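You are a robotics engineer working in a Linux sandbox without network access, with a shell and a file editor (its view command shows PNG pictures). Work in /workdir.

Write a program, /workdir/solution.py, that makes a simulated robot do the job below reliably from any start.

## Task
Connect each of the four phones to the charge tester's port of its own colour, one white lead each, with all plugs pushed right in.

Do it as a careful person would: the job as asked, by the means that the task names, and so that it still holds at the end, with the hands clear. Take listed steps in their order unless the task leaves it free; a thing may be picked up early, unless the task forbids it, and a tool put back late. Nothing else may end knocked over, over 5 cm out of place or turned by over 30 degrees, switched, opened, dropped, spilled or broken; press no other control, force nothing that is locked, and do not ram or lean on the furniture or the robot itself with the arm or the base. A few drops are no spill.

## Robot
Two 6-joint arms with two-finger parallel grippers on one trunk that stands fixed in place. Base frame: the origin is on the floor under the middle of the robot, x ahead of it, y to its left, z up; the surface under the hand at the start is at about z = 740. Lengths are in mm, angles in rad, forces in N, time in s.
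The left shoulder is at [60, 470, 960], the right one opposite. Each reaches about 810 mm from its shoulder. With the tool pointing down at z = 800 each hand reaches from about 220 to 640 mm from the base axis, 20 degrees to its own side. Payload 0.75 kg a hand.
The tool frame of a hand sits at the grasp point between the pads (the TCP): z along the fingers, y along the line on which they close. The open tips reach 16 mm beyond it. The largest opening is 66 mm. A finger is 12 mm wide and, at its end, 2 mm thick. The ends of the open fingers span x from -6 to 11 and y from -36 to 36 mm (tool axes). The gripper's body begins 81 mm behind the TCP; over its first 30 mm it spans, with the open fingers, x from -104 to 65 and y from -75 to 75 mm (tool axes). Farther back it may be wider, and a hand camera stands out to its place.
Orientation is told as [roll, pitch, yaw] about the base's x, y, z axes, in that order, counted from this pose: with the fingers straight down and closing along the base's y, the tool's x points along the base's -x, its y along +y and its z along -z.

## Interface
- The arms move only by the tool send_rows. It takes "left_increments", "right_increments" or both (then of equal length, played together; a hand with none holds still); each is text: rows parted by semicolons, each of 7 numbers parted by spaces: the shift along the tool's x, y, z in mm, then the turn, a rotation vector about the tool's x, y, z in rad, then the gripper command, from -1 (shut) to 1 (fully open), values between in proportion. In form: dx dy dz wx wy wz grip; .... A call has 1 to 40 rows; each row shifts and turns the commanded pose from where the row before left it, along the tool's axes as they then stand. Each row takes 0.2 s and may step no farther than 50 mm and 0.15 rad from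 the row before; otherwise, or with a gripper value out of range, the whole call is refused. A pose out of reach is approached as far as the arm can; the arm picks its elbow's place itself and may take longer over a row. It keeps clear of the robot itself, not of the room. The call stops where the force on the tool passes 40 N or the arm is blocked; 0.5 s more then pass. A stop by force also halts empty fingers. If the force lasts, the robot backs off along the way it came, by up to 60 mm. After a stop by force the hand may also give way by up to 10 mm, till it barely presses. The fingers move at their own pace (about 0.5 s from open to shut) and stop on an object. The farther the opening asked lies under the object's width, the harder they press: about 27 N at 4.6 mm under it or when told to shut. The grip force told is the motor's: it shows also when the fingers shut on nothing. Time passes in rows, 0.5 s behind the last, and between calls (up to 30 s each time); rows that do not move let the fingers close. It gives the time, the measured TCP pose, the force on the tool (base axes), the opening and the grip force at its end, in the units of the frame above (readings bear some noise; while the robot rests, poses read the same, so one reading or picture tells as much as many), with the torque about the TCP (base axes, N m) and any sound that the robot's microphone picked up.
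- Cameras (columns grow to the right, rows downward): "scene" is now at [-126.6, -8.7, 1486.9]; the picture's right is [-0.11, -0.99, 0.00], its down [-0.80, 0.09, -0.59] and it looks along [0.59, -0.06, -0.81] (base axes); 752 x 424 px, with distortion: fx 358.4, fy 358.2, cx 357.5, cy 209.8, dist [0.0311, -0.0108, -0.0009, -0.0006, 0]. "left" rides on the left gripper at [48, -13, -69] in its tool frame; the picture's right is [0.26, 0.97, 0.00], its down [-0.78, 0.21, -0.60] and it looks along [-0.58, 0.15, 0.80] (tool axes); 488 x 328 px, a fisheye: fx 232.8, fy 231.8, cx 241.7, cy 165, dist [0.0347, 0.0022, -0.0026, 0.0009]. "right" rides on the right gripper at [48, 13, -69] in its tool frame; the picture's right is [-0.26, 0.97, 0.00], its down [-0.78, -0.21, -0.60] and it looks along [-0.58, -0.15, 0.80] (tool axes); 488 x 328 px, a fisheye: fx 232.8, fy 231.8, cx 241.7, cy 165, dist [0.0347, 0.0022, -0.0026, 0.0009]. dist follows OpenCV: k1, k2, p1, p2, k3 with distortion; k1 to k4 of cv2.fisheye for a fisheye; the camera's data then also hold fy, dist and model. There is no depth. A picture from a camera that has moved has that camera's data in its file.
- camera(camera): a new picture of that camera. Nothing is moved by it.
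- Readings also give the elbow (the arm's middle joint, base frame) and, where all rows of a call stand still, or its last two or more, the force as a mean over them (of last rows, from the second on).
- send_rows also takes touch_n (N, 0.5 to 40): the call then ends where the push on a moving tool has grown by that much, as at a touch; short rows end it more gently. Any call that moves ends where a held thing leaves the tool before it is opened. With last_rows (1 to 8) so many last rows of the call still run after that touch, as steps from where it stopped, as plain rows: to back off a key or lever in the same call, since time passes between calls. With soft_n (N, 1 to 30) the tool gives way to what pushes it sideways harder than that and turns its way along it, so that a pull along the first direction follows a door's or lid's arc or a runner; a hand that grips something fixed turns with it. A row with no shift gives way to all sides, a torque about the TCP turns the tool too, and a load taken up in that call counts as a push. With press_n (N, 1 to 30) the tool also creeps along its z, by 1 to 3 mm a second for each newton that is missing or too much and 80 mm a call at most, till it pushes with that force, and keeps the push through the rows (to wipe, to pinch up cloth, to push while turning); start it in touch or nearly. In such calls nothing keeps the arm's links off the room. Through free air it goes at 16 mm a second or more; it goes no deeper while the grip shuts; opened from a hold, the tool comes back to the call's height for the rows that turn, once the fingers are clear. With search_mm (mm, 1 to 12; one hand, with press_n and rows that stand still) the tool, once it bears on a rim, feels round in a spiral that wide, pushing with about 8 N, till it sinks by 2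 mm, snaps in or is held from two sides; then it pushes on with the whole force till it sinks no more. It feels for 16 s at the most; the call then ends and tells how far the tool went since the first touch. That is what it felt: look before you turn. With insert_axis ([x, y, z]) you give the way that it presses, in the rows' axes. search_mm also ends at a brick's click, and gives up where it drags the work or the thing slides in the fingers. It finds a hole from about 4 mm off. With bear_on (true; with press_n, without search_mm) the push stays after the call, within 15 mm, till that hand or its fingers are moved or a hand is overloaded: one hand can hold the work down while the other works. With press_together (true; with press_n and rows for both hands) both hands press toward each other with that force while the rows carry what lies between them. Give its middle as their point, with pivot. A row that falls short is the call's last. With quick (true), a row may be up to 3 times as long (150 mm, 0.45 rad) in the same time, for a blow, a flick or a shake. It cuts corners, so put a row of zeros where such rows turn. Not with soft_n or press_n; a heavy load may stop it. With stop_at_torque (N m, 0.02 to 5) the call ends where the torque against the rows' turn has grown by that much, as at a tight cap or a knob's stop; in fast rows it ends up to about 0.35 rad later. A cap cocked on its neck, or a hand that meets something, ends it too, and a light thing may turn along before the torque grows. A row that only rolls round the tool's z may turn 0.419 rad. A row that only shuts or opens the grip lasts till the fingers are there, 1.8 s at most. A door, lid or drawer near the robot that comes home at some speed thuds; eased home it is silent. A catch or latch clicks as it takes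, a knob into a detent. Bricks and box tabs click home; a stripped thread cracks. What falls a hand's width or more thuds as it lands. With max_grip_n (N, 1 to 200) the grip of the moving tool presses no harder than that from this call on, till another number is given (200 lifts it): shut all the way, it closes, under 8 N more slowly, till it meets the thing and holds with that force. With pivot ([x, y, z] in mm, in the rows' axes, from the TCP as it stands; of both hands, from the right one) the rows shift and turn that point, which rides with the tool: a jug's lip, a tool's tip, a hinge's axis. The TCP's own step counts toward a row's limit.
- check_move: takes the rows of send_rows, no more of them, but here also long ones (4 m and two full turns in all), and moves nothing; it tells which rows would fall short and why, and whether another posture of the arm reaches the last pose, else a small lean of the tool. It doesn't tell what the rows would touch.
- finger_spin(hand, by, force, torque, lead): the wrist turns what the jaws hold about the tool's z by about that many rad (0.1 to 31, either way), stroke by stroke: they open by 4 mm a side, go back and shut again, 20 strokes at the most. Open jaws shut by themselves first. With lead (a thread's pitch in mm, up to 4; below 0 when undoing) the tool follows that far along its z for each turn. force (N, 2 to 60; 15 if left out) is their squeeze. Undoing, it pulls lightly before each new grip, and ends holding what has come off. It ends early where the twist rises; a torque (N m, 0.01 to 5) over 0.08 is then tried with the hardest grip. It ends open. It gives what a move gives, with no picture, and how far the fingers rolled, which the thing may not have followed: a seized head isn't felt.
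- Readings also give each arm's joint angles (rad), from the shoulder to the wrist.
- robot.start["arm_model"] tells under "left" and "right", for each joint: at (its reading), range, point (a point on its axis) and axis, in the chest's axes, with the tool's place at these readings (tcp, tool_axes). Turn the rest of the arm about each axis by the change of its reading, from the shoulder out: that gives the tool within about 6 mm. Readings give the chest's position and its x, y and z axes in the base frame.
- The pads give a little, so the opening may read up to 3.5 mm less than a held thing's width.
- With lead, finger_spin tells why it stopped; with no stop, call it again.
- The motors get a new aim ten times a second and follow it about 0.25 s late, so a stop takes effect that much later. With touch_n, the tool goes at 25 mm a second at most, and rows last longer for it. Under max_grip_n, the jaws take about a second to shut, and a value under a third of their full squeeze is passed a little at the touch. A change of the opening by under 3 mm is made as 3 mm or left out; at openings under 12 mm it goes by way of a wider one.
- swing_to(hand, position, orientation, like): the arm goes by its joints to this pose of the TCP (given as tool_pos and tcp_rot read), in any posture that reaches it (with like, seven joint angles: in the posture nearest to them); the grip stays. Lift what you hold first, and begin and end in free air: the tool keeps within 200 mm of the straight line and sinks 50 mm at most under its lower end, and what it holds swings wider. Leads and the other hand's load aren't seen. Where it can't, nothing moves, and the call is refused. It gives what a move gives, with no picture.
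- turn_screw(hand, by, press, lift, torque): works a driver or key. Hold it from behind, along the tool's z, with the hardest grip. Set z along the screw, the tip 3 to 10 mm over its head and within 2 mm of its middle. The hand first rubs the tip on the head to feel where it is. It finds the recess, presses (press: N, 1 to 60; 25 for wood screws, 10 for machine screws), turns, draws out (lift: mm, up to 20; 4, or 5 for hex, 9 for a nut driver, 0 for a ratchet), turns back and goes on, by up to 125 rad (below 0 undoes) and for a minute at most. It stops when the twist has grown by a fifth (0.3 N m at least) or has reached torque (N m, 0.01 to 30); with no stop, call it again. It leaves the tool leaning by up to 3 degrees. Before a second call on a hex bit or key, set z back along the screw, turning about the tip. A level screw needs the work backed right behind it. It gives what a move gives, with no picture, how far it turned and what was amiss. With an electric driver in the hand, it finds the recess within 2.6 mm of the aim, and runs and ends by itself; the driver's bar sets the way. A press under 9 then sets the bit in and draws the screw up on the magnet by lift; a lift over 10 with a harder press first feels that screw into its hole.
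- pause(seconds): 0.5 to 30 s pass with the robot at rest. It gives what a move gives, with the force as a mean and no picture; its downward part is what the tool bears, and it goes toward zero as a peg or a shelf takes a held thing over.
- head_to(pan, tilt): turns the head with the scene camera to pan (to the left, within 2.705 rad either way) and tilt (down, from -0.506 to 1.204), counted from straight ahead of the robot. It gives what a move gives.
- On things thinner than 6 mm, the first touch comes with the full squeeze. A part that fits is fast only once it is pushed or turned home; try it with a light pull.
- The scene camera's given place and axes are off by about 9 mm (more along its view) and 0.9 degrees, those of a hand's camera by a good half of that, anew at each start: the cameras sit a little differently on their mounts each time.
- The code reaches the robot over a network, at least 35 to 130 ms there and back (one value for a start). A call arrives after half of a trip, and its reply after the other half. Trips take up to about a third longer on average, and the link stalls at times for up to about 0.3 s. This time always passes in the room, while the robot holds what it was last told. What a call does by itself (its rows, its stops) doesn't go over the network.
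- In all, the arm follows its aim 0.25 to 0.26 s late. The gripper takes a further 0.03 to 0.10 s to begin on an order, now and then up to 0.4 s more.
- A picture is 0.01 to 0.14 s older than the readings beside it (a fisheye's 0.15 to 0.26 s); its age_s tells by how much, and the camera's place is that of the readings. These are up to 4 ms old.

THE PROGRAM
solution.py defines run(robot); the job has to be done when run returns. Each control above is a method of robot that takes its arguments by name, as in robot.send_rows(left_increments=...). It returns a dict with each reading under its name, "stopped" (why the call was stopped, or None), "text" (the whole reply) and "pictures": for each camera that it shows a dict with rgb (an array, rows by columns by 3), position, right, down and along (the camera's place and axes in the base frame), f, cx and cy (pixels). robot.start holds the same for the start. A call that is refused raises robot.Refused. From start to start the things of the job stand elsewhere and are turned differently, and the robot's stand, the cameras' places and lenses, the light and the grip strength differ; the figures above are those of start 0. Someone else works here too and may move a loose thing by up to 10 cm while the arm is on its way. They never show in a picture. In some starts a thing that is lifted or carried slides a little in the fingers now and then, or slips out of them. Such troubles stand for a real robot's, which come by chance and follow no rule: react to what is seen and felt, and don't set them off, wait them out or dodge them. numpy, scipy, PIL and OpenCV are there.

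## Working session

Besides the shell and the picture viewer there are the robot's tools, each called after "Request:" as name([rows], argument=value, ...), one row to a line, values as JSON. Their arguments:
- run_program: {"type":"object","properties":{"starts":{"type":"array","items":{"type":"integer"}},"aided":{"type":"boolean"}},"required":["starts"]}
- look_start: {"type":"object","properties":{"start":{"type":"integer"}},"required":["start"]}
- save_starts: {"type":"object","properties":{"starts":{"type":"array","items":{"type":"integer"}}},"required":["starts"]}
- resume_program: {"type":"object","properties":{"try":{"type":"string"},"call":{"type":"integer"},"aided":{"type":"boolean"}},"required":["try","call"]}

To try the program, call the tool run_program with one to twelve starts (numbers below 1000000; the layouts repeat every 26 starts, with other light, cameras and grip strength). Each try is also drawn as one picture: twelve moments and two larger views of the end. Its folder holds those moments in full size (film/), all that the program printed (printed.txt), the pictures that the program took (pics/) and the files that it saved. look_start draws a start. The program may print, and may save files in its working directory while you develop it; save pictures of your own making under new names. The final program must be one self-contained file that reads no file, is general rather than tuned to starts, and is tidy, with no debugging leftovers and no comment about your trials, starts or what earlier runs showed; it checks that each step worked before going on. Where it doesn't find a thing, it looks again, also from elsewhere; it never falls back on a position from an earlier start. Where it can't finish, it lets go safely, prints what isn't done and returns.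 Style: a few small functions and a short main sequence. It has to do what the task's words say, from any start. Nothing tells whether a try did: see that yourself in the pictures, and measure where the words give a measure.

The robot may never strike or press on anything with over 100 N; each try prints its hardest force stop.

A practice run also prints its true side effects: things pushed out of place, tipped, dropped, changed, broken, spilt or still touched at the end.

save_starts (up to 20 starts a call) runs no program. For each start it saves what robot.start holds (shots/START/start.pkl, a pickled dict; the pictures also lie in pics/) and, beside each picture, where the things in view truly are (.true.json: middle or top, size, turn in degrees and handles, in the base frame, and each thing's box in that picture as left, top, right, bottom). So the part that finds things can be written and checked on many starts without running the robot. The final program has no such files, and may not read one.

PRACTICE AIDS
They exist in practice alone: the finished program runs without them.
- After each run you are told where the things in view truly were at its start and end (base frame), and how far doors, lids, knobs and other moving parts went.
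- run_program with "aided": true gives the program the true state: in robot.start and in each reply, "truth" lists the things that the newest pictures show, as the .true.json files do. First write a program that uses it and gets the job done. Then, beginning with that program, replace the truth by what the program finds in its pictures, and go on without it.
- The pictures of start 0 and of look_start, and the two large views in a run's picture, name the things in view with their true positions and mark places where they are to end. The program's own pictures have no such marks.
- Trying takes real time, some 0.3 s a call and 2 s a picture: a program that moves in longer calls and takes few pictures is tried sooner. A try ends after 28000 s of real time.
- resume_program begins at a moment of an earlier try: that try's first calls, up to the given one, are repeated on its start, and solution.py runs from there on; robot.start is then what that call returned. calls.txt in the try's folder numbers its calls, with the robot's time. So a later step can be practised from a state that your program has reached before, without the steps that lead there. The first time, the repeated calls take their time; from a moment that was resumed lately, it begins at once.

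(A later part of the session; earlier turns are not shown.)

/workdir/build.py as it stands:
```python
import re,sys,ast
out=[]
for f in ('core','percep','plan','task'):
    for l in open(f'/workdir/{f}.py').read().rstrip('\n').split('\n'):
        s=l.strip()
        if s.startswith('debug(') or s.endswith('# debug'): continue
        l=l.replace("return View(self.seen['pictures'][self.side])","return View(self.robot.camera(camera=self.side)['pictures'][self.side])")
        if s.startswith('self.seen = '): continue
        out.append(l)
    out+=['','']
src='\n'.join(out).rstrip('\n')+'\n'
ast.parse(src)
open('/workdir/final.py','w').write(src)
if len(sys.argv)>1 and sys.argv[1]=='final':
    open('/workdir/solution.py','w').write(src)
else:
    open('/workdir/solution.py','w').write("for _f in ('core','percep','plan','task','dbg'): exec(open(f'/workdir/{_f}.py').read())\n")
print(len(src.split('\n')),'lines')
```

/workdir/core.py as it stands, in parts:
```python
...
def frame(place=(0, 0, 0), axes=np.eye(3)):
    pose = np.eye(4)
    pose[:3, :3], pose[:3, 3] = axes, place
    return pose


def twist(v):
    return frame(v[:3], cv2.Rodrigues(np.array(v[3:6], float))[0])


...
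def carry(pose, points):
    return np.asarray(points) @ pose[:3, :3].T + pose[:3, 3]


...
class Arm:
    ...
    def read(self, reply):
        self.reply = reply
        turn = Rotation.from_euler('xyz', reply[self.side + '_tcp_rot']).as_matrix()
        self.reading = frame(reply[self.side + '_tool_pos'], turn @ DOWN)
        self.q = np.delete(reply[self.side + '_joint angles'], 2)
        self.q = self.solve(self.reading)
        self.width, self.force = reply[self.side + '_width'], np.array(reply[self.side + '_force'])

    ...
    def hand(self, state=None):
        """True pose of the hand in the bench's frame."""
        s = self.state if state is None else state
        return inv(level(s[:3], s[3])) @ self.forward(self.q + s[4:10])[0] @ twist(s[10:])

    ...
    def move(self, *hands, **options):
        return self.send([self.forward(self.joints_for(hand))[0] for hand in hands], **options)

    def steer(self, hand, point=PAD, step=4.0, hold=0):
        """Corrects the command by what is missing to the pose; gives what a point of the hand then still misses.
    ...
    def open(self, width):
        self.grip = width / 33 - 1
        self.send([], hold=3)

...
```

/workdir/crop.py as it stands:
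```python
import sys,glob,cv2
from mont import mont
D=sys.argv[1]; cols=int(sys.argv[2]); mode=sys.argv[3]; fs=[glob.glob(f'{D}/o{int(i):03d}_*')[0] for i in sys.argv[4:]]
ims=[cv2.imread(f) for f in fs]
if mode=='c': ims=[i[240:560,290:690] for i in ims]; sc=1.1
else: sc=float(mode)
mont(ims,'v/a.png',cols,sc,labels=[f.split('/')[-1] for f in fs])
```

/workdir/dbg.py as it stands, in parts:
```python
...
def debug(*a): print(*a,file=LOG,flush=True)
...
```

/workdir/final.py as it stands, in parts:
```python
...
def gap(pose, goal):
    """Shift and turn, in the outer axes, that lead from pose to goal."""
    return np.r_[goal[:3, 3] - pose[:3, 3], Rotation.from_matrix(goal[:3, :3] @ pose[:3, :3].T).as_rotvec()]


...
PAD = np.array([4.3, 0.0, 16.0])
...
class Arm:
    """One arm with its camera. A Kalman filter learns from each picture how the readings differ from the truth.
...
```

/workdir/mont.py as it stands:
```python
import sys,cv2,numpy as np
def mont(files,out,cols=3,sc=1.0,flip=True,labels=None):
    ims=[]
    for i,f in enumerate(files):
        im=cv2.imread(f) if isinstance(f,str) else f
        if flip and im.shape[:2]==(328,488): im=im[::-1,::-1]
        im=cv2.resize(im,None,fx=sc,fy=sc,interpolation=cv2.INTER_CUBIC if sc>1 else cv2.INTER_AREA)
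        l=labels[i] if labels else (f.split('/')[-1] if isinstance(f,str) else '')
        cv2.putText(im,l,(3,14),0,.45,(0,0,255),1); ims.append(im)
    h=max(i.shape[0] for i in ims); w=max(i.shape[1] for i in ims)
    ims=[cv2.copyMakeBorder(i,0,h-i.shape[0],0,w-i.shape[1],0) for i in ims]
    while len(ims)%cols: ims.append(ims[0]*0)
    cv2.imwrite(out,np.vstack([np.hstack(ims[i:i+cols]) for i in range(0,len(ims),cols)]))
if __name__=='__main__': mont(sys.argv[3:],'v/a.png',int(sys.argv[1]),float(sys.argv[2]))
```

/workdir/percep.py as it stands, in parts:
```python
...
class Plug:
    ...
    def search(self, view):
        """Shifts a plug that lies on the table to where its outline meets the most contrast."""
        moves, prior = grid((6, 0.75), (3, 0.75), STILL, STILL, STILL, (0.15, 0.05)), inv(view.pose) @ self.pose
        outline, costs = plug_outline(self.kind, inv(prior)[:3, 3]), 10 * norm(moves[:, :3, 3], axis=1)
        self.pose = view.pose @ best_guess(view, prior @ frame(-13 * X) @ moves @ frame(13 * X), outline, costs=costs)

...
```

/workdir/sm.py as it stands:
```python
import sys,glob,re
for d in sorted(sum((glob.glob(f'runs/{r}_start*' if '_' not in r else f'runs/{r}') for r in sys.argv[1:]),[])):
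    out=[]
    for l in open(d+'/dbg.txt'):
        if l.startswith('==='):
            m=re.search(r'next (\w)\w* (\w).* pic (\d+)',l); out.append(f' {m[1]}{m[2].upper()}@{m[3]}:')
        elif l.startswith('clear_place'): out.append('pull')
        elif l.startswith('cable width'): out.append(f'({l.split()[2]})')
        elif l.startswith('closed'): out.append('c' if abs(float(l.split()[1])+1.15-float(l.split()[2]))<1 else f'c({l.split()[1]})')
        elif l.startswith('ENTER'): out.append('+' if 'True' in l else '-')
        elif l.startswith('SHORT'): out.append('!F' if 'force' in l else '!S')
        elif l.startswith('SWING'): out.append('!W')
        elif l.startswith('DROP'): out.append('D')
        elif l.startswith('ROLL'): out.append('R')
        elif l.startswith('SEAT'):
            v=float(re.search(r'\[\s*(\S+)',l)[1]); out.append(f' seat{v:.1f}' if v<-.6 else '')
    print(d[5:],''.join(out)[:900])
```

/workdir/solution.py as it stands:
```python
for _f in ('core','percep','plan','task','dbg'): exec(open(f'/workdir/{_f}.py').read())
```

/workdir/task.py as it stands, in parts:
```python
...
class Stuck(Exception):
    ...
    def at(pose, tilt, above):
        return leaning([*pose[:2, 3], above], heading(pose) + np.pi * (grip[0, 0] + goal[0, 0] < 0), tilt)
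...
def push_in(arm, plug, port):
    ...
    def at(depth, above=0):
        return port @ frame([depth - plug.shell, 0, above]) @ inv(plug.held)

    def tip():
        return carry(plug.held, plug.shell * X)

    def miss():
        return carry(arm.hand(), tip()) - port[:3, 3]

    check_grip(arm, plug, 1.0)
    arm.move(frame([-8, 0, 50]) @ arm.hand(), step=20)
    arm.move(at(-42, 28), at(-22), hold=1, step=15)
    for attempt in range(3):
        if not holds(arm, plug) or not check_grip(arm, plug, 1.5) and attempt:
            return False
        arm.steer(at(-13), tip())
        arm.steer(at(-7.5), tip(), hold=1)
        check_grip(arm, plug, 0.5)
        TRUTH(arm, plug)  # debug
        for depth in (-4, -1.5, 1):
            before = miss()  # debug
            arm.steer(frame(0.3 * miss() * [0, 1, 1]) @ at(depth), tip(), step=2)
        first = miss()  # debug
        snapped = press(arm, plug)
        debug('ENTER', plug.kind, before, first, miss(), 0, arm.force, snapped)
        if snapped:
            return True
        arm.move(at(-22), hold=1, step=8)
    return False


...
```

View /workdir/v/a.png

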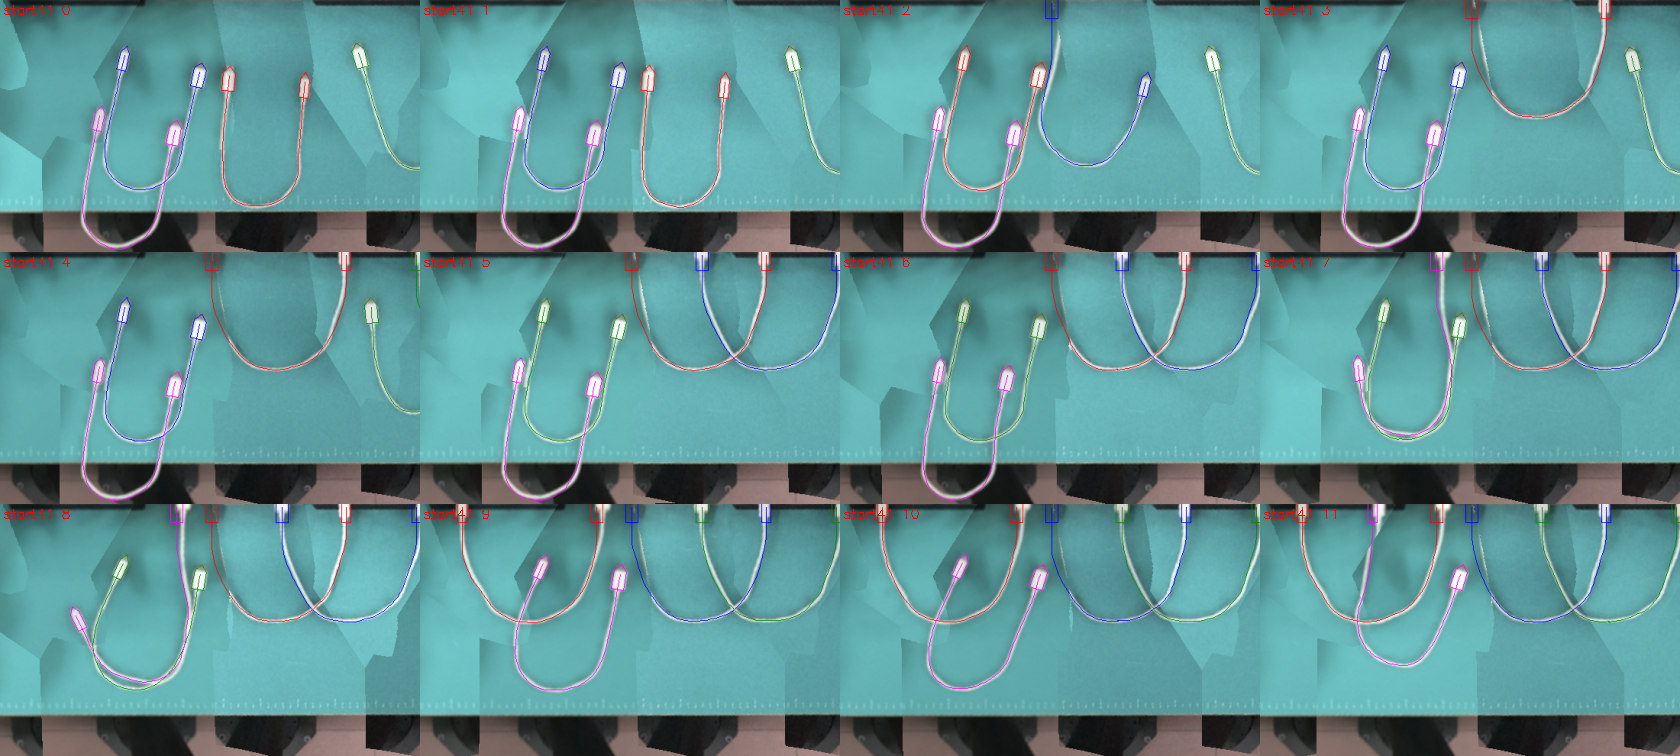

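```bash
cd /workdir && for p in "020_start30 18" "020_start41 37"; do set -- $p; n=$(grep -n "pic $2$" runs/$1/dbg.txt | cut -d: -f1); sed -n "$n,$((n+62))p" runs/$1/dbg.txt | grep -E "^grip|^TRUE|^ENTER|^refit|^closed|PUSH (10|19|2)" | cut -c1-140 | sed -E 's/  +/ /g'; echo; done; python crop.py runs/020_start30 6 c 19 20 21 22 24 26; cp v/a.png v/b.png;  python crop.py runs/020_start41 6 c 38 39 40 41 43 45; python - <<'E'
import cv2,numpy as np
im=np.vstack([cv2.imread('/workdir/v/b.png'),cv2.imread('/workdir/v/a.png')]); cv2.imwrite('/workdir/v/a.png',cv2.resize(im,None,fx=.66,fy=.66,interpolation=cv2.INTER_AREA))
E
```

```text
grip left 0.29 0.25 [0.2 0.26]
refit large 1.0 [-0.13 0.31 0.01 -0.34 -0.24 0.8 ] [-114.65 187.43 4.11 -0.62 -0.08 -18.85]
refit large 0.97 [-0.19 -0.15 -0.13 0.04 0.66 0.09] [-114.88 187.35 3.98 -0.47 0.57 -18.77]
closed 14.9 16
refit large 0.84 [-0.09 -0.05 0.14 0.28 0.28 -0.06] [-114.8 187.86 4.13 -0.14 0.8 -18.83]
refit large 0.69 [ 0.28 0.03 0.16 0.08 -1.01 -0.15] [-32.53 68.5 36.39 -0.13 -1.14 -0.11]
refit large 0.83 [ 0.23 -0. -0.05 -0.24 -1.35 -0.19] [-15.98 68.61 32.36 -0.53 -1.24 -0.13]
TRUE left large [ 0.03 -0.36 0.1 ] -0.1 pitch -1.2 90 [767.0, 777.0]
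PUSH 10 [-0.06 -0.36 -1.85] [-14.5 3.1 0.4] False None
PUSH 19 [ 0.2 -0.06 -1.85] [-21. 3.7 1.6] False None
ENTER large [-2.79 0.21 -0.42] [ 0.48 -1.93 0.29] [ 0.64 -0.87 -1.55] 0 [-4.4 5.1 0.9] False
refit large 0.72 [-0.68 -0.13 -0. 0.19 2.64 0.02] [-33.38 74.38 15.03 1.79 3.95 0.33]
refit large 0.72 [ 0.03 -0. 0.21 0.15 -0.56 -0.03] [-20.16 68.6 31.89 1.65 0.5 0.27]
TRUE left large [-0.16 0.54 -0.01] 0.3 pitch 0.5 90 [767.0, 776.0]
PUSH 10 [0.92 1.72 0.32] [-8.8 -1.6 -5.1] False None
ENTER large [-1.03 -2.2 1.8 ] [-0.4 -0.54 1.35] [ 3.11 -0.01 5.64] 0 [-0.8 -1. -0.1] False
refit large 0.52 [-0.83 -0. -0.9 -0.08 4.81 -0.18] [-33.35 73.04 14.22 1.07 5.91 0.04]
refit large 0.48 [-0.01 0.03 -0.18 0.01 1.38 0.01] [-18.58 66.28 33.41 1.76 1.95 0.6 ]
TRUE left large [-0.58 0.14 1.82] -0.4 pitch 2.0 82 [765.0, 780.0]
PUSH 10 [0.05 0.32 0.15] [-6.7 -6. -3.2] False None
PUSH 19 [0.15 0.42 0.25] [-15.4 -6.3 -2.3] False None
ENTER large [-1.41 -0.53 1.78] [-0.14 0.04 -0.93] [-0.15 0.58 -0.62] 0 [ 4.4 -7.4 -2.4] False

grip left 0.29 0.25 [0.31 0.3 ]
refit small 0.98 [-0.05 0.02 -0.07 0.09 0.83 0.06] [-74.41 137.89 3.95 -0.21 0.45 -23.38]
refit small 0.97 [-0.41 -0.03 0.01 0.18 0.66 0.12] [-74.8 138.03 3.97 0.11 1.06 -23.26]
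closed 10.7 12
refit small 0.83 [0.03 0.03 0.13 0.61 0.22 0.09] [-74.64 138.61 4.1 0.8 1.17 -23.19]
refit small 0.48 [-0.46 0.08 -0.54 0.09 -1.57 -0.05] [-32.23 152.55 31.88 -0.18 -1.28 0.1 ]
refit small 0.67 [ 0.63 -0.02 0.75 0.38 -1.7 -0.08] [-13.32 152.72 29.15 0.25 -1.48 0.04]
TRUE left small [-0.31 -0.29 0.82] 0.0 pitch -1.5 90 [764.0, 772.0]
PUSH 10 [ 0.77 -0.2 -0.4 ] [-16.9 3.6 3. ] False None
PUSH 19 [ 0.98 -0.2 -0.59] [-20.6 -0.5 6.1] False None
ENTER small [-2.4 0.48 0.12] [-0.11 -1.66 0.41] [ 0.41 -2.09 -0.68] 0 [-2.7 -0.1 2.8] False
refit small 0.8 [-0.29 -0.18 0.54 0.32 1.5 0.21] [-32.29 156.7 11.23 1.52 3.06 0.32]
refit small 0.5 [-0.13 -0.02 0.02 0.13 -0.38 -0.03] [-17.21 152.89 27.87 1.41 0.69 0.3 ]
TRUE left small [-0.21 -0.18 1.02] 0.3 pitch 0.7 92 [762.0, 772.0]
PUSH 10 [-0.04 -0.27 1.78] [-14.7 1.3 -1.3] False None
PUSH 19 [ 0.19 -0.43 2.07] [-26.3 4. -1. ] False None
ENTER small [-1.2 0.32 2.17] [ 0.12 -2.4 5.12] [ 0.08 -2.96 7.19] 0 [-6.7 2.1 -0.3] False
refit small 0.82 [-0.42 0.04 0.42 0.14 0.41 0.24] [-31.72 156.08 10.75 0.99 1.64 0.53]
refit small 0.48 [ 0.13 0.03 -0.08 0.13 -0.29 0.05] [-15.01 153.33 30.48 0.85 0.25 -0.11]
TRUE left small [-1. 0.35 1.53] -0.1 pitch 0.3 92 [764.0, 774.0]
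PUSH 10 [ 0.28 -1.11 1.83] [-19.3 5.3 0.6] False None
PUSH 19 [ 0.51 -1.4 1.83] [-27.6 4.6 0.7] False None
ENTER small [-0.48 -1.36 6.17] [-0.38 -2.59 7.07] [-0.2 -3.8 8.63] 0 [-10. 3.2 0.3] False
```

View /workdir/v/a.png

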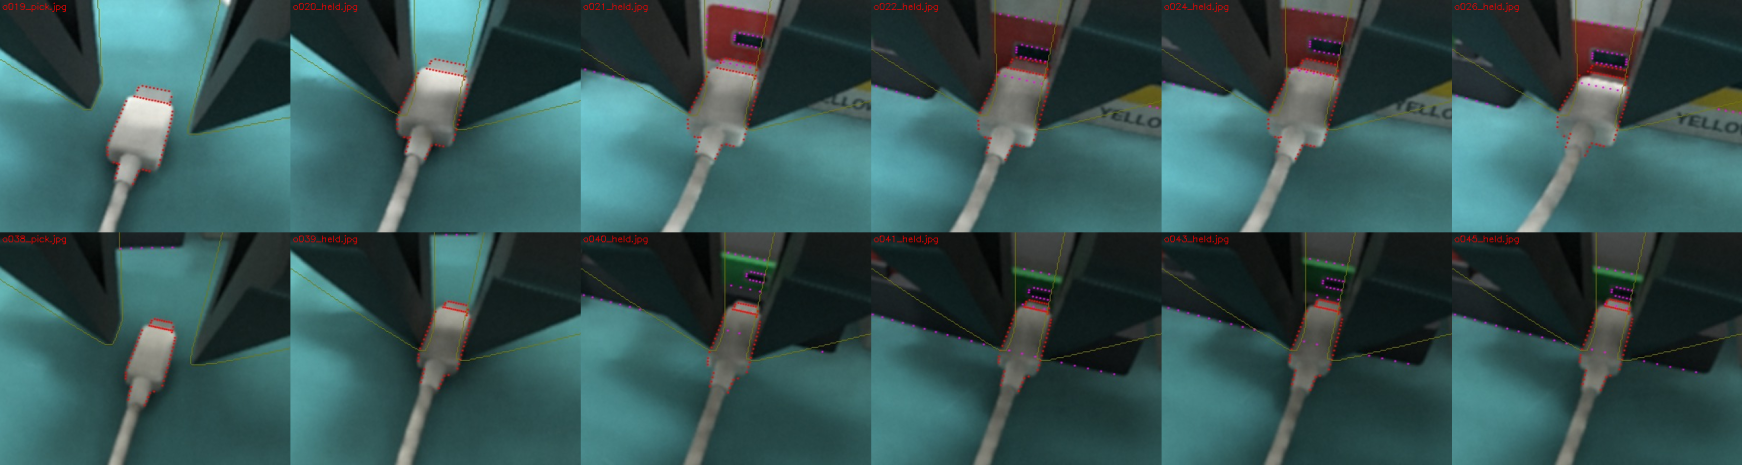

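```bash
cd /workdir && python - <<'E'
s=open('task.py').read()
s=s.replace('''    arm.move(at(-42, 28), at(-22), hold=1, step=15)
    for attempt in range(3):
''','''    for attempt in range(3):
        arm.move(at(-42, 28), at(-22), hold=1, step=15)
''')
s=s.replace("        arm.move(at(-22), hold=1, step=8)\n","        arm.move(at(-15, 8), step=8)\n")
s=s.replace('''        first = miss()  # debug
''','''        for _ in range(3):
            if norm(miss()[1:]) > 1:
                debug('AGAIN', miss())
                arm.steer(at(0.3), tip(), step=2)
        first = miss()  # debug
''')
open('task.py','w').write(s)
open('dbg.py','a').write('''
import os,sys
_st=re.search(r'start(\\d+)',os.getcwd()); _st=int(_st[1]) if _st else 0
if 1000<=_st<2000:
    _rng=np.random.default_rng(_st); _move=Arm.move; _n=[0]
    def _m(self,*hands,**o):
        if sys._getframe(1).f_code.co_name=='push_in' and len(hands)==2 and _rng.random()<.5 and _n[0]<6:
            _n[0]+=1; t=_rng.uniform(.1,1.6); a,b=(self.hand(),hands[0]) if t<1 else hands; t%=1; w=gap(a,b)
            _move(self,frame(a[:3,3]+t*w[:3],twist(t*w)[:3,:3]@a[:3,:3]),**o); self.open(20); debug('DROP',carry(self.hand(),PAD)); _move(self,frame(15*Z)@self.hand()); self.open(0)
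        return _move(self,*hands,**o)
    Arm.move=_m
''')
E
python build.py
```

```text
1041 lines
```

Request:
run_program(starts=[38,1001,1004,1006,1009], aided=true)

```text
start 38: the program ran to its end; ended at 485 s after 446 calls; force stops 0; side effects: none; picture: runs/022_start38/film.png
truly, at the start (base frame, mm): charging lead middle [367.0, 235.0, 742.0]; small plug middle [475.0, 260.0, 744.0], turned -104.0 degrees; large plug middle [453.0, 162.0, 744.0], turned -104.0 degrees; charging lead middle [348.0, -42.0, 742.0]; small plug middle [456.0, -14.0, 744.0], turned -102.0 degrees; large plug middle [436.0, -112.0, 744.0], turned -102.0 degrees; charging lead middle [318.0, -118.0, 743.0]; small plug middle [424.0, -150.0, 744.0], turned -80.0 degrees; large plug middle [408.0, -51.0, 744.0], turned -80.0 degrees; charging lead middle [263.0, -283.0, 741.0]; small plug middle [374.0, -284.0, 744.0], turned -64.0 degrees; large plug middle [331.0, -194.0, 744.0], turned -64.0 degrees; yellow phone middle [596.0, -178.0, 769.0], turned -90.0 degrees; blue phone middle [596.0, -270.0, 769.0], turned -90.0 degrees; coin motor middle [376.0, -417.0, 753.0], turned -90.0 degrees; phone main board middle [458.0, -435.0, 753.0], turned -90.0 degrees
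truly, at the end (base frame, mm): charging lead middle [423.0, 133.0, 755.0]; small plug middle [515.0, 221.0, 769.0], turned -90.0 degrees; large plug middle [516.0, 44.0, 772.0], turned -90.0 degrees; charging lead middle [423.0, 39.0, 755.0]; small plug middle [515.0, 129.0, 769.0], turned -90.0 degrees; large plug middle [516.0, -48.0, 772.0], turned -90.0 degrees; charging lead middle [423.0, -90.0, 755.0]; small plug middle [515.0, -178.0, 769.0], turned -90.0 degrees; large plug middle [516.0, -2.0, 772.0], turned -90.0 degrees; charging lead middle [423.0, -183.0, 756.0]; small plug middle [515.0, -271.0, 769.0], turned -90.0 degrees; large plug middle [516.0, -94.0, 772.0], turned -90.0 degrees; coin motor middle [376.0, -417.0, 753.0], turned -90.0 degrees; grilled earpiece middle [376.0, -459.0, 753.0], turned -90.0 degrees; phone main board middle [458.0, -435.0, 753.0], turned -90.0 degrees; headphone module middle [376.0, -501.0, 753.0], turned -90.0 degrees
All four phones are connected.

start 1001: the program ran to its end; ended at 856 s after 777 calls; force stops 0; side effects: none; picture: runs/022_start1001/film.png
truly, at the start (base frame, mm): charging lead middle [290.0, 135.0, 743.0]; small plug middle [387.0, 189.0, 744.0], turned -88.0 degrees; large plug middle [392.0, 89.0, 744.0], turned -88.0 degrees; charging lead middle [345.0, 91.0, 742.0]; small plug middle [444.0, 141.0, 744.0], turned -90.0 degrees; large plug middle [445.0, 41.0, 744.0], turned -90.0 degrees; charging lead middle [313.0, -37.0, 742.0]; small plug middle [406.0, -97.0, 744.0], turned -96.0 degrees; large plug middle [418.0, 3.0, 744.0], turned -96.0 degrees; charging lead middle [325.0, -259.0, 742.0]; small plug middle [436.0, -263.0, 744.0], turned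 -66.0 degrees; large plug middle [396.0, -172.0, 744.0], turned -66.0 degrees; green phone middle [596.0, 178.0, 769.0], turned -90.0 degrees; red phone middle [596.0, 270.0, 769.0], turned -90.0 degrees; yellow phone middle [596.0, -128.0, 769.0], turned -90.0 degrees; coin motor middle [376.0, -367.0, 753.0], turned -90.0 degrees
truly, at the end (base frame, mm): charging lead middle [423.0, 91.0, 757.0]; small plug middle [515.0, 178.0, 769.0], turned -90.0 degrees; large plug middle [516.0, 2.0, 772.0], turned -90.0 degrees; charging lead middle [423.0, 177.0, 755.0]; small plug middle [515.0, 270.0, 769.0], turned -90.0 degrees; large plug middle [516.0, 94.0, 772.0], turned -90.0 degrees; charging lead middle [423.0, -44.0, 754.0]; small plug middle [514.0, -129.0, 769.0], turned -90.0 degrees; large plug middle [516.0, 48.0, 772.0], turned -90.0 degrees; charging lead middle [423.0, -132.0, 755.0]; small plug middle [515.0, -220.0, 769.0], turned -90.0 degrees; large plug middle [516.0, -44.0, 772.0], turned -90.0 degrees; coin motor middle [376.0, -367.0, 753.0], turned -90.0 degrees; grilled earpiece middle [376.0, -409.0, 753.0], turned -90.0 degrees; headphone module middle [376.0, -451.0, 753.0], turned -90.0 degrees; phone main board middle [458.0, -385.0, 753.0], turned -90.0 degrees
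All four phones are connected.

start 1004: the program ran to its end; ended at 816 s after 731 calls; force stops 0; side effects: none; picture: runs/022_start1004/film.png
truly, at the start (base frame, mm): charging lead middle [342.0, 212.0, 742.0]; small plug middle [406.0, 303.0, 744.0], turned -62.0 degrees; large plug middle [454.0, 215.0, 744.0], turned -62.0 degrees; charging lead middle [301.0, 48.0, 742.0]; small plug middle [374.0, 132.0, 744.0], turned -68.0 degrees; large plug middle [413.0, 39.0, 744.0], turned -68.0 degrees; charging lead middle [336.0, -82.0, 742.0]; small plug middle [438.0, -126.0, 744.0], turned -87.0 degrees; large plug middle [434.0, -26.0, 744.0], turned -87.0 degrees; charging lead middle [289.0, -247.0, 742.0]; small plug middle [397.0, -271.0, 744.0], turned -76.0 degrees; large plug middle [374.0, -174.0, 744.0], turned -76.0 degrees; yellow phone middle [596.0, -128.0, 769.0], turned -90.0 degrees; blue phone middle [596.0, -220.0, 769.0], turned -90.0 degrees; coin motor middle [376.0, -367.0, 753.0], turned -90.0 degrees; green phone middle [596.0, 178.0, 769.0], turned -90.0 degrees
truly, at the end (base frame, mm): charging lead middle [423.0, 181.0, 755.0]; small plug middle [515.0, 271.0, 769.0], turned -90.0 degrees; large plug middle [516.0, 94.0, 772.0], turned -90.0 degrees; charging lead middle [424.0, 96.0, 755.0]; small plug middle [515.0, 178.0, 769.0], turned -90.0 degrees; large plug middle [516.0, 2.0, 772.0], turned -90.0 degrees; charging lead middle [423.0, -41.0, 755.0]; small plug middle [515.0, -129.0, 769.0], turned -90.0 degrees; large plug middle [516.0, 48.0, 772.0], turned -90.0 degrees; charging lead middle [423.0, -133.0, 756.0]; small plug middle [515.0, -220.0, 769.0], turned -90.0 degrees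; large plug middle [516.0, -45.0, 773.0], turned -89.0 degrees; coin motor middle [376.0, -367.0, 753.0], turned -90.0 degrees; grilled earpiece middle [376.0, -409.0, 753.0], turned -90.0 degrees; headphone module middle [376.0, -451.0, 753.0], turned -90.0 degrees; phone main board middle [458.0, -385.0, 753.0], turned -90.0 degrees
All four phones are connected.

start 1006: the program ran to its end; ended at 1025 s after 880 calls; force stops 1, the hardest at 40 N; side effects: none; picture: runs/022_start1006/film.png
truly, at the start (base frame, mm): charging lead middle [365.0, 342.0, 742.0]; small plug middle [475.0, 357.0, 744.0], turned -109.0 degrees; large plug middle [444.0, 262.0, 744.0], turned -109.0 degrees; charging lead middle [374.0, 198.0, 742.0]; small plug middle [484.0, 186.0, 744.0], turned -123.0 degrees; large plug middle [430.0, 102.0, 744.0], turned -123.0 degrees; charging lead middle [371.0, -36.0, 742.0]; small plug middle [471.0, -85.0, 744.0], turned -89.0 degrees; large plug middle [471.0, 15.0, 744.0], turned -89.0 degrees; charging lead middle [353.0, -174.0, 742.0]; small plug middle [426.0, -257.0, 744.0], turned -112.0 degrees; large plug middle [464.0, -165.0, 744.0], turned -112.0 degrees; yellow phone middle [596.0, -78.0, 769.0], turned -90.0 degrees; blue phone middle [596.0, -170.0, 769.0], turned -90.0 degrees; coin motor middle [376.0, -317.0, 753.0], turned -90.0 degrees; green phone middle [596.0, 228.0, 769.0], turned -90.0 degrees
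truly, at the end (base frame, mm): charging lead middle [421.0, 242.0, 755.0]; small plug middle [515.0, 320.0, 769.0], turned -90.0 degrees; large plug middle [514.0, 147.0, 772.0], turned -102.0 degrees; charging lead middle [423.0, 139.0, 756.0]; small plug middle [515.0, 228.0, 769.0], turned -90.0 degrees; large plug middle [515.0, 53.0, 772.0], turned -91.0 degrees; charging lead middle [423.0, 10.0, 755.0]; small plug middle [515.0, -78.0, 769.0], turned -90.0 degrees; large plug middle [516.0, 98.0, 772.0], turned -90.0 degrees; charging lead middle [423.0, -83.0, 755.0]; small plug middle [515.0, -170.0, 769.0], turned -90.0 degrees; large plug middle [515.0, 6.0, 772.0], turned -91.0 degrees; coin motor middle [376.0, -317.0, 753.0], turned -90.0 degrees; grilled earpiece middle [376.0, -359.0, 753.0], turned -90.0 degrees; headphone module middle [376.0, -401.0, 753.0], turned -90.0 degrees; square camera middle [376.0, -443.0, 754.0], turned -90.0 degrees
Not connected: red

start 1009: the program ran to its end; ended at 46 s after 38 calls; force stops 0; side effects: none; picture: runs/022_start1009/film.png
truly, at the start (base frame, mm): charging lead middle [288.0, 229.0, 742.0]; small plug middle [397.0, 208.0, 744.0], turned -128.0 degrees; large plug middle [337.0, 128.0, 744.0], turned -128.0 degrees; charging lead middle [286.0, 12.0, 742.0]; small plug middle [391.0, 47.0, 744.0], turned -98.0 degrees; large plug middle [378.0, -52.0, 744.0], turned -98.0 degrees; charging lead middle [248.0, -48.0, 743.0]; small plug middle [350.0, -92.0, 744.0], turned -87.0 degrees; large plug middle [346.0, 8.0, 744.0], turned -86.0 degrees; charging lead middle [299.0, -200.0, 742.0]; small plug middle [390.0, -264.0, 744.0], turned -98.0 degrees; large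 plug middle [405.0, -165.0, 744.0], turned -98.0 degrees; yellow phone middle [546.0, -128.0, 769.0], turned -90.0 degrees; blue phone middle [546.0, -220.0, 769.0], turned -90.0 degrees; coin motor middle [326.0, -367.0, 753.0], turned -90.0 degrees; green phone middle [546.0, 178.0, 769.0], turned -90.0 degrees
truly, at the end (base frame, mm): charging lead middle [288.0, 229.0, 742.0]; small plug middle [397.0, 208.0, 744.0], turned -128.0 degrees; large plug middle [337.0, 128.0, 744.0], turned -128.0 degrees; charging lead middle [286.0, 12.0, 742.0]; small plug middle [391.0, 47.0, 744.0], turned -98.0 degrees; large plug middle [378.0, -52.0, 744.0], turned -98.0 degrees; charging lead middle [248.0, -48.0, 743.0]; small plug middle [350.0, -92.0, 744.0], turned -87.0 degrees; large plug middle [346.0, 8.0, 744.0], turned -86.0 degrees; charging lead middle [299.0, -200.0, 742.0]; small plug middle [390.0, -264.0, 744.0], turned -98.0 degrees; large plug middle [405.0, -165.0, 744.0], turned -98.0 degrees; coin motor middle [326.0, -367.0, 753.0], turned -90.0 degrees; grilled earpiece middle [326.0, -409.0, 753.0], turned -90.0 degrees; phone main board middle [408.0, -385.0, 753.0], turned -90.0 degrees; headphone module middle [326.0, -451.0, 753.0], turned -90.0 degrees
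Stopped early: the left camera does not find the tester
Not connected: red, yellow, green, blue
```

```bash
cd /workdir && python sm.py 022; cat runs/022_start1009/dbg.txt | cut -c1-170; python - <<'E'
import glob,cv2,sys
sys.path.insert(0,'/workdir')
from mont import mont
fs=sorted(glob.glob('/workdir/runs/022_start1009/pics/*left.png'))
ims=[cv2.imread(f)[::-1,::-1].copy() for f in fs[:4]]
import numpy as np
ims.append(np.max([cv2.imread(f)[::-1,::-1] for f in fs[:3]],0)); ims.append(np.max([cv2.imread(f)[::-1,::-1] for f in fs],0))
mont(ims,'/workdir/v/a.png',3,1.1)
E
```

```text
022_start1001  rL@1:pull(2.0) rL@3:c+ rS@8:cD rS@11:c+ yS@16:cD yS@19:c+ yL@24:cD yL@27:cD yL@30:pull(2.6) yL@32:c+ bS@37:c+ bL@42:cD bL@45:cD bL@48:pull(1.5) bL@50:pull(1.9) bL@52:c+ gS@57:pull(1.7) gS@59:c+ gL@64:c+
022_start1004  gS@1:cD gS@4:cD rL@7:pull(2.3) rL@9:c+ rS@14:c+ gS@19:cD gS@22:cD gL@25:pull(2.3) gL@27:c+ gS@32:cD gS@35:cD gS@38:pull(1.8) gS@40:c+ bS@45:c+ bL@50:c+ yS@55:c+ yL@60:c+
022_start1006  rS@1:cD rS@4:cD rL@7:pull(2.8) rL@9:c+ rS@14:cD rS@17:cD rS@20:pull(2.5) rS@22:cD rS@25:pull(2.8) rS@27:c+ gL@32:pull(1.7) rS@34:pull(2.5) rS@36:cD rS@39:c+ gL@44:pull(2.8) gL@46:c+ gS@51:c+ yS@56:c+ yL@61:c+ bS@66:c+ bL@71:pull!F(3.9) bL@73:c+
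022_start1009 
022_start38  yS@1:pull(2.3) rS@3:c+ rL@8:c+ yS@13:c+ yL@18:c+ gL@23:c+ gS@28:c+ bS@33:c+ bL@38:c+
bench 2.12 0.76 659 [0.41 0.35 0.23 0.38] {'red': 245, 'yellow': -153, 'green': 153, 'blue': -245} [471.33  29.3  729.14  -0.01   0.02   0.  ]
calibrate 0.98
left look 0.64 231 [ -7.94   6.26 -13.02  -0.92   0.17  -1.18]
calibrate 0.99
left look 0.67 262 [-10.58   9.63  -7.65  -1.53   0.98  -2.1 ]
left look 0.63 131 [-2.03 -0.16 -3.33  0.15  0.07  0.11]
left look 0.56 250 [ 4.47 -0.67 -1.66  0.83  0.28  1.08]
left look 0.62 211 [-2.8  -0.65 -2.72  0.11 -0.   -0.04]
calibrate 0.98
left look 0.81 303 [-8.52  5.4  -9.53 -0.69  0.44 -0.83]
left look 0.81 237 [-0.09  0.57  0.43  0.22 -0.11  0.25]
left look 0.56 256 [ 1.36 -0.05  0.3   0.07  0.29  0.01]
left look 0.65 215 [-0.44  0.53 -1.22 -0.16 -0.08 -0.1 ]
calibrate 0.98
left look 0.65 196 [ -8.44   9.56 -11.28  -1.4    0.56  -1.53]
left look 0.79 212 [-0.8   0.26 -0.31  0.24 -0.04  0.27]
left look 0.6 281 [2.97 0.11 1.88 0.2  0.15 0.3 ]
left look 0.62 212 [-1.18 -0.32  0.3  -0.25 -0.14 -0.14]
```

View /workdir/v/a.png

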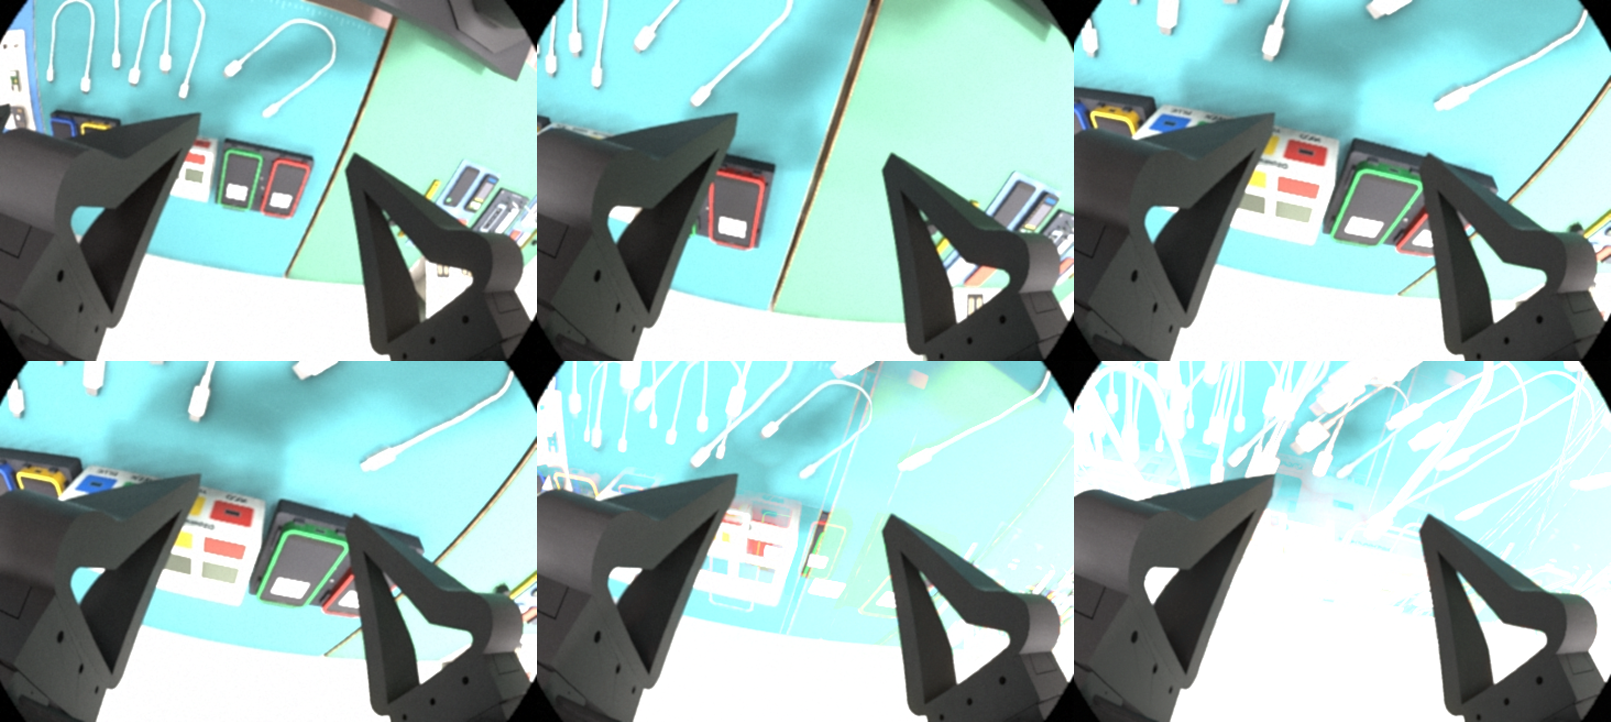

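Request:
save_starts(starts=[2000,2001,2002,2003,2004,2005,2006,2007,2008,2009,2010,2011,2012,2013,2014,2015,2016,2017,2018,1009])

```text
shots/2000: start.pkl, pics/000_scene.true.json, pics/000_right.true.json, pics/000_left.true.json
shots/2001: start.pkl, pics/000_scene.true.json, pics/000_right.true.json, pics/000_left.true.json
shots/2002: start.pkl, pics/000_scene.true.json, pics/000_right.true.json, pics/000_left.true.json
shots/2003: start.pkl, pics/000_scene.true.json, pics/000_right.true.json, pics/000_left.true.json
shots/2004: start.pkl, pics/000_scene.true.json, pics/000_right.true.json, pics/000_left.true.json
shots/2005: start.pkl, pics/000_scene.true.json, pics/000_right.true.json, pics/000_left.true.json
shots/2006: start.pkl, pics/000_scene.true.json, pics/000_right.true.json, pics/000_left.true.json
shots/2007: start.pkl, pics/000_scene.true.json, pics/000_right.true.json, pics/000_left.true.json
shots/2008: start.pkl, pics/000_scene.true.json, pics/000_right.true.json, pics/000_left.true.json
shots/2009: start.pkl, pics/000_scene.true.json, pics/000_right.true.json, pics/000_left.true.json
shots/2010: start.pkl, pics/000_scene.true.json, pics/000_right.true.json, pics/000_left.true.json
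shots/2011: start.pkl, pics/000_scene.true.json, pics/000_right.true.json, pics/000_left.true.json
shots/2012: start.pkl, pics/000_scene.true.json, pics/000_right.true.json, pics/000_left.true.json
shots/2013: start.pkl, pics/000_scene.true.json, pics/000_right.true.json, pics/000_left.true.json
shots/2014: start.pkl, pics/000_scene.true.json, pics/000_right.true.json, pics/000_left.true.json
shots/2015: start.pkl, pics/000_scene.true.json, pics/000_right.true.json, pics/000_left.true.json
shots/2016: start.pkl, pics/000_scene.true.json, pics/000_right.true.json, pics/000_left.true.json
shots/2017: start.pkl, pics/000_scene.true.json, pics/000_right.true.json, pics/000_left.true.json
shots/2018: start.pkl, pics/000_scene.true.json, pics/000_right.true.json, pics/000_left.true.json
shots/1009: start.pkl, pics/000_scene.true.json, pics/000_right.true.json, pics/000_left.true.json
```

Request:
save_starts(starts=[2020,2021,2022,2023,2024,2025,2026,2027,2028,2029,2030,2031,2032,2033,2034,2035,2036,2037,2038,2039])

```text
shots/2020: start.pkl, pics/000_scene.true.json, pics/000_right.true.json, pics/000_left.true.json
shots/2021: start.pkl, pics/000_scene.true.json, pics/000_right.true.json, pics/000_left.true.json
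shots/2022: start.pkl, pics/000_scene.true.json, pics/000_right.true.json, pics/000_left.true.json
shots/2023: start.pkl, pics/000_scene.true.json, pics/000_right.true.json, pics/000_left.true.json
shots/2024: start.pkl, pics/000_scene.true.json, pics/000_right.true.json, pics/000_left.true.json
shots/2025: start.pkl, pics/000_scene.true.json, pics/000_right.true.json, pics/000_left.true.json
shots/2026: start.pkl, pics/000_scene.true.json, pics/000_right.true.json, pics/000_left.true.json
shots/2027: start.pkl, pics/000_scene.true.json, pics/000_right.true.json, pics/000_left.true.json
shots/2028: start.pkl, pics/000_scene.true.json, pics/000_right.true.json, pics/000_left.true.json
shots/2029: start.pkl, pics/000_scene.true.json, pics/000_right.true.json, pics/000_left.true.json
shots/2030: start.pkl, pics/000_scene.true.json, pics/000_right.true.json, pics/000_left.true.json
shots/2031: start.pkl, pics/000_scene.true.json, pics/000_right.true.json, pics/000_left.true.json
shots/2032: start.pkl, pics/000_scene.true.json, pics/000_right.true.json, pics/000_left.true.json
shots/2033: start.pkl, pics/000_scene.true.json, pics/000_right.true.json, pics/000_left.true.json
shots/2034: start.pkl, pics/000_scene.true.json, pics/000_right.true.json, pics/000_left.true.json
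shots/2035: start.pkl, pics/000_scene.true.json, pics/000_right.true.json, pics/000_left.true.json
shots/2036: start.pkl, pics/000_scene.true.json, pics/000_right.true.json, pics/000_left.true.json
shots/2037: start.pkl, pics/000_scene.true.json, pics/000_right.true.json, pics/000_left.true.json
shots/2038: start.pkl, pics/000_scene.true.json, pics/000_right.true.json, pics/000_left.true.json
shots/2039: start.pkl, pics/000_scene.true.json, pics/000_right.true.json, pics/000_left.true.json
```

Request:
save_starts(starts=[2040,2041,2042,2043,2044,2045,2046,2047,2048,2049,2050,2051,2052,2053,2054,2055,2056,2057,2058,2059])

```text
shots/2040: start.pkl, pics/000_scene.true.json, pics/000_right.true.json, pics/000_left.true.json
shots/2041: start.pkl, pics/000_scene.true.json, pics/000_right.true.json, pics/000_left.true.json
shots/2042: start.pkl, pics/000_scene.true.json, pics/000_right.true.json, pics/000_left.true.json
shots/2043: start.pkl, pics/000_scene.true.json, pics/000_right.true.json, pics/000_left.true.json
shots/2044: start.pkl, pics/000_scene.true.json, pics/000_right.true.json, pics/000_left.true.json
shots/2045: start.pkl, pics/000_scene.true.json, pics/000_right.true.json, pics/000_left.true.json
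shots/2046: start.pkl, pics/000_scene.true.json, pics/000_right.true.json, pics/000_left.true.json
shots/2047: start.pkl, pics/000_scene.true.json, pics/000_right.true.json, pics/000_left.true.json
shots/2048: start.pkl, pics/000_scene.true.json, pics/000_right.true.json, pics/000_left.true.json
shots/2049: start.pkl, pics/000_scene.true.json, pics/000_right.true.json, pics/000_left.true.json
shots/2050: start.pkl, pics/000_scene.true.json, pics/000_right.true.json, pics/000_left.true.json
shots/2051: start.pkl, pics/000_scene.true.json, pics/000_right.true.json, pics/000_left.true.json
shots/2052: start.pkl, pics/000_scene.true.json, pics/000_right.true.json, pics/000_left.true.json
shots/2053: start.pkl, pics/000_scene.true.json, pics/000_right.true.json, pics/000_left.true.json
shots/2054: start.pkl, pics/000_scene.true.json, pics/000_right.true.json, pics/000_left.true.json
shots/2055: start.pkl, pics/000_scene.true.json, pics/000_right.true.json, pics/000_left.true.json
shots/2056: start.pkl, pics/000_scene.true.json, pics/000_right.true.json, pics/000_left.true.json
shots/2057: start.pkl, pics/000_scene.true.json, pics/000_right.true.json, pics/000_left.true.json
shots/2058: start.pkl, pics/000_scene.true.json, pics/000_right.true.json, pics/000_left.true.json
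shots/2059: start.pkl, pics/000_scene.true.json, pics/000_right.true.json, pics/000_left.true.json
```

```bash
cd /workdir && ls && wc -l core.py percep.py plan.py task.py dbg.py build.py && cat build.py
```

```text
aided1.py
build.py
core.py
crop.py
dbg.py
dbg.txt
dims.pkl
final.py
fx.py
geo.py
kin.py
lg.sh
lib0.py
mont.py
percep.py
percep_old.py
pics
pics0.pkl
plan.py
runs
shots
sm.py
solution.py
st.py
start0
sv.py
t1.py
t10.py
t11.py
t12.py
t13.py
t14.py
t15.py
t16.py
t17.py
t18.py
t19.py
t2.py
t20.py
t21.py
t22.py
t23.py
t24.py
t3.py
t30.py
t31.py
t32.py
t33.py
t34.py
t35.py
t36.py
t37.py
t38.py
t39.py
t4.py
t40.py
t41.py
t5.py
t6.py
t7.py
t8.py
t9.py
task.py
task_old.py
v
zoom.py
  500 core.py
  173 percep.py
  100 plan.py
  291 task.py
   49 dbg.py
   18 build.py
 1131 total
import re,sys,ast
out=[]
for f in ('core','percep','plan','task'):
    for l in open(f'/workdir/{f}.py').read().rstrip('\n').split('\n'):
        s=l.strip()
        if s.startswith('debug(') or s.endswith('# debug'): continue
        l=l.replace("return View(self.seen['pictures'][self.side])","return View(self.robot.camera(camera=self.side)['pictures'][self.side])")
        if s.startswith('self.seen = '): continue
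        out.append(l)
    out+=['','']
src='\n'.join(out).rstrip('\n')+'\n'
ast.parse(src)
open('/workdir/final.py','w').write(src)
if len(sys.argv)>1 and sys.argv[1]=='final':
    open('/workdir/solution.py','w').write(src)
else:
    open('/workdir/solution.py','w').write("for _f in ('core','percep','plan','task','dbg'): exec(open(f'/workdir/{_f}.py').read())\n")
print(len(src.split('\n')),'lines')
```

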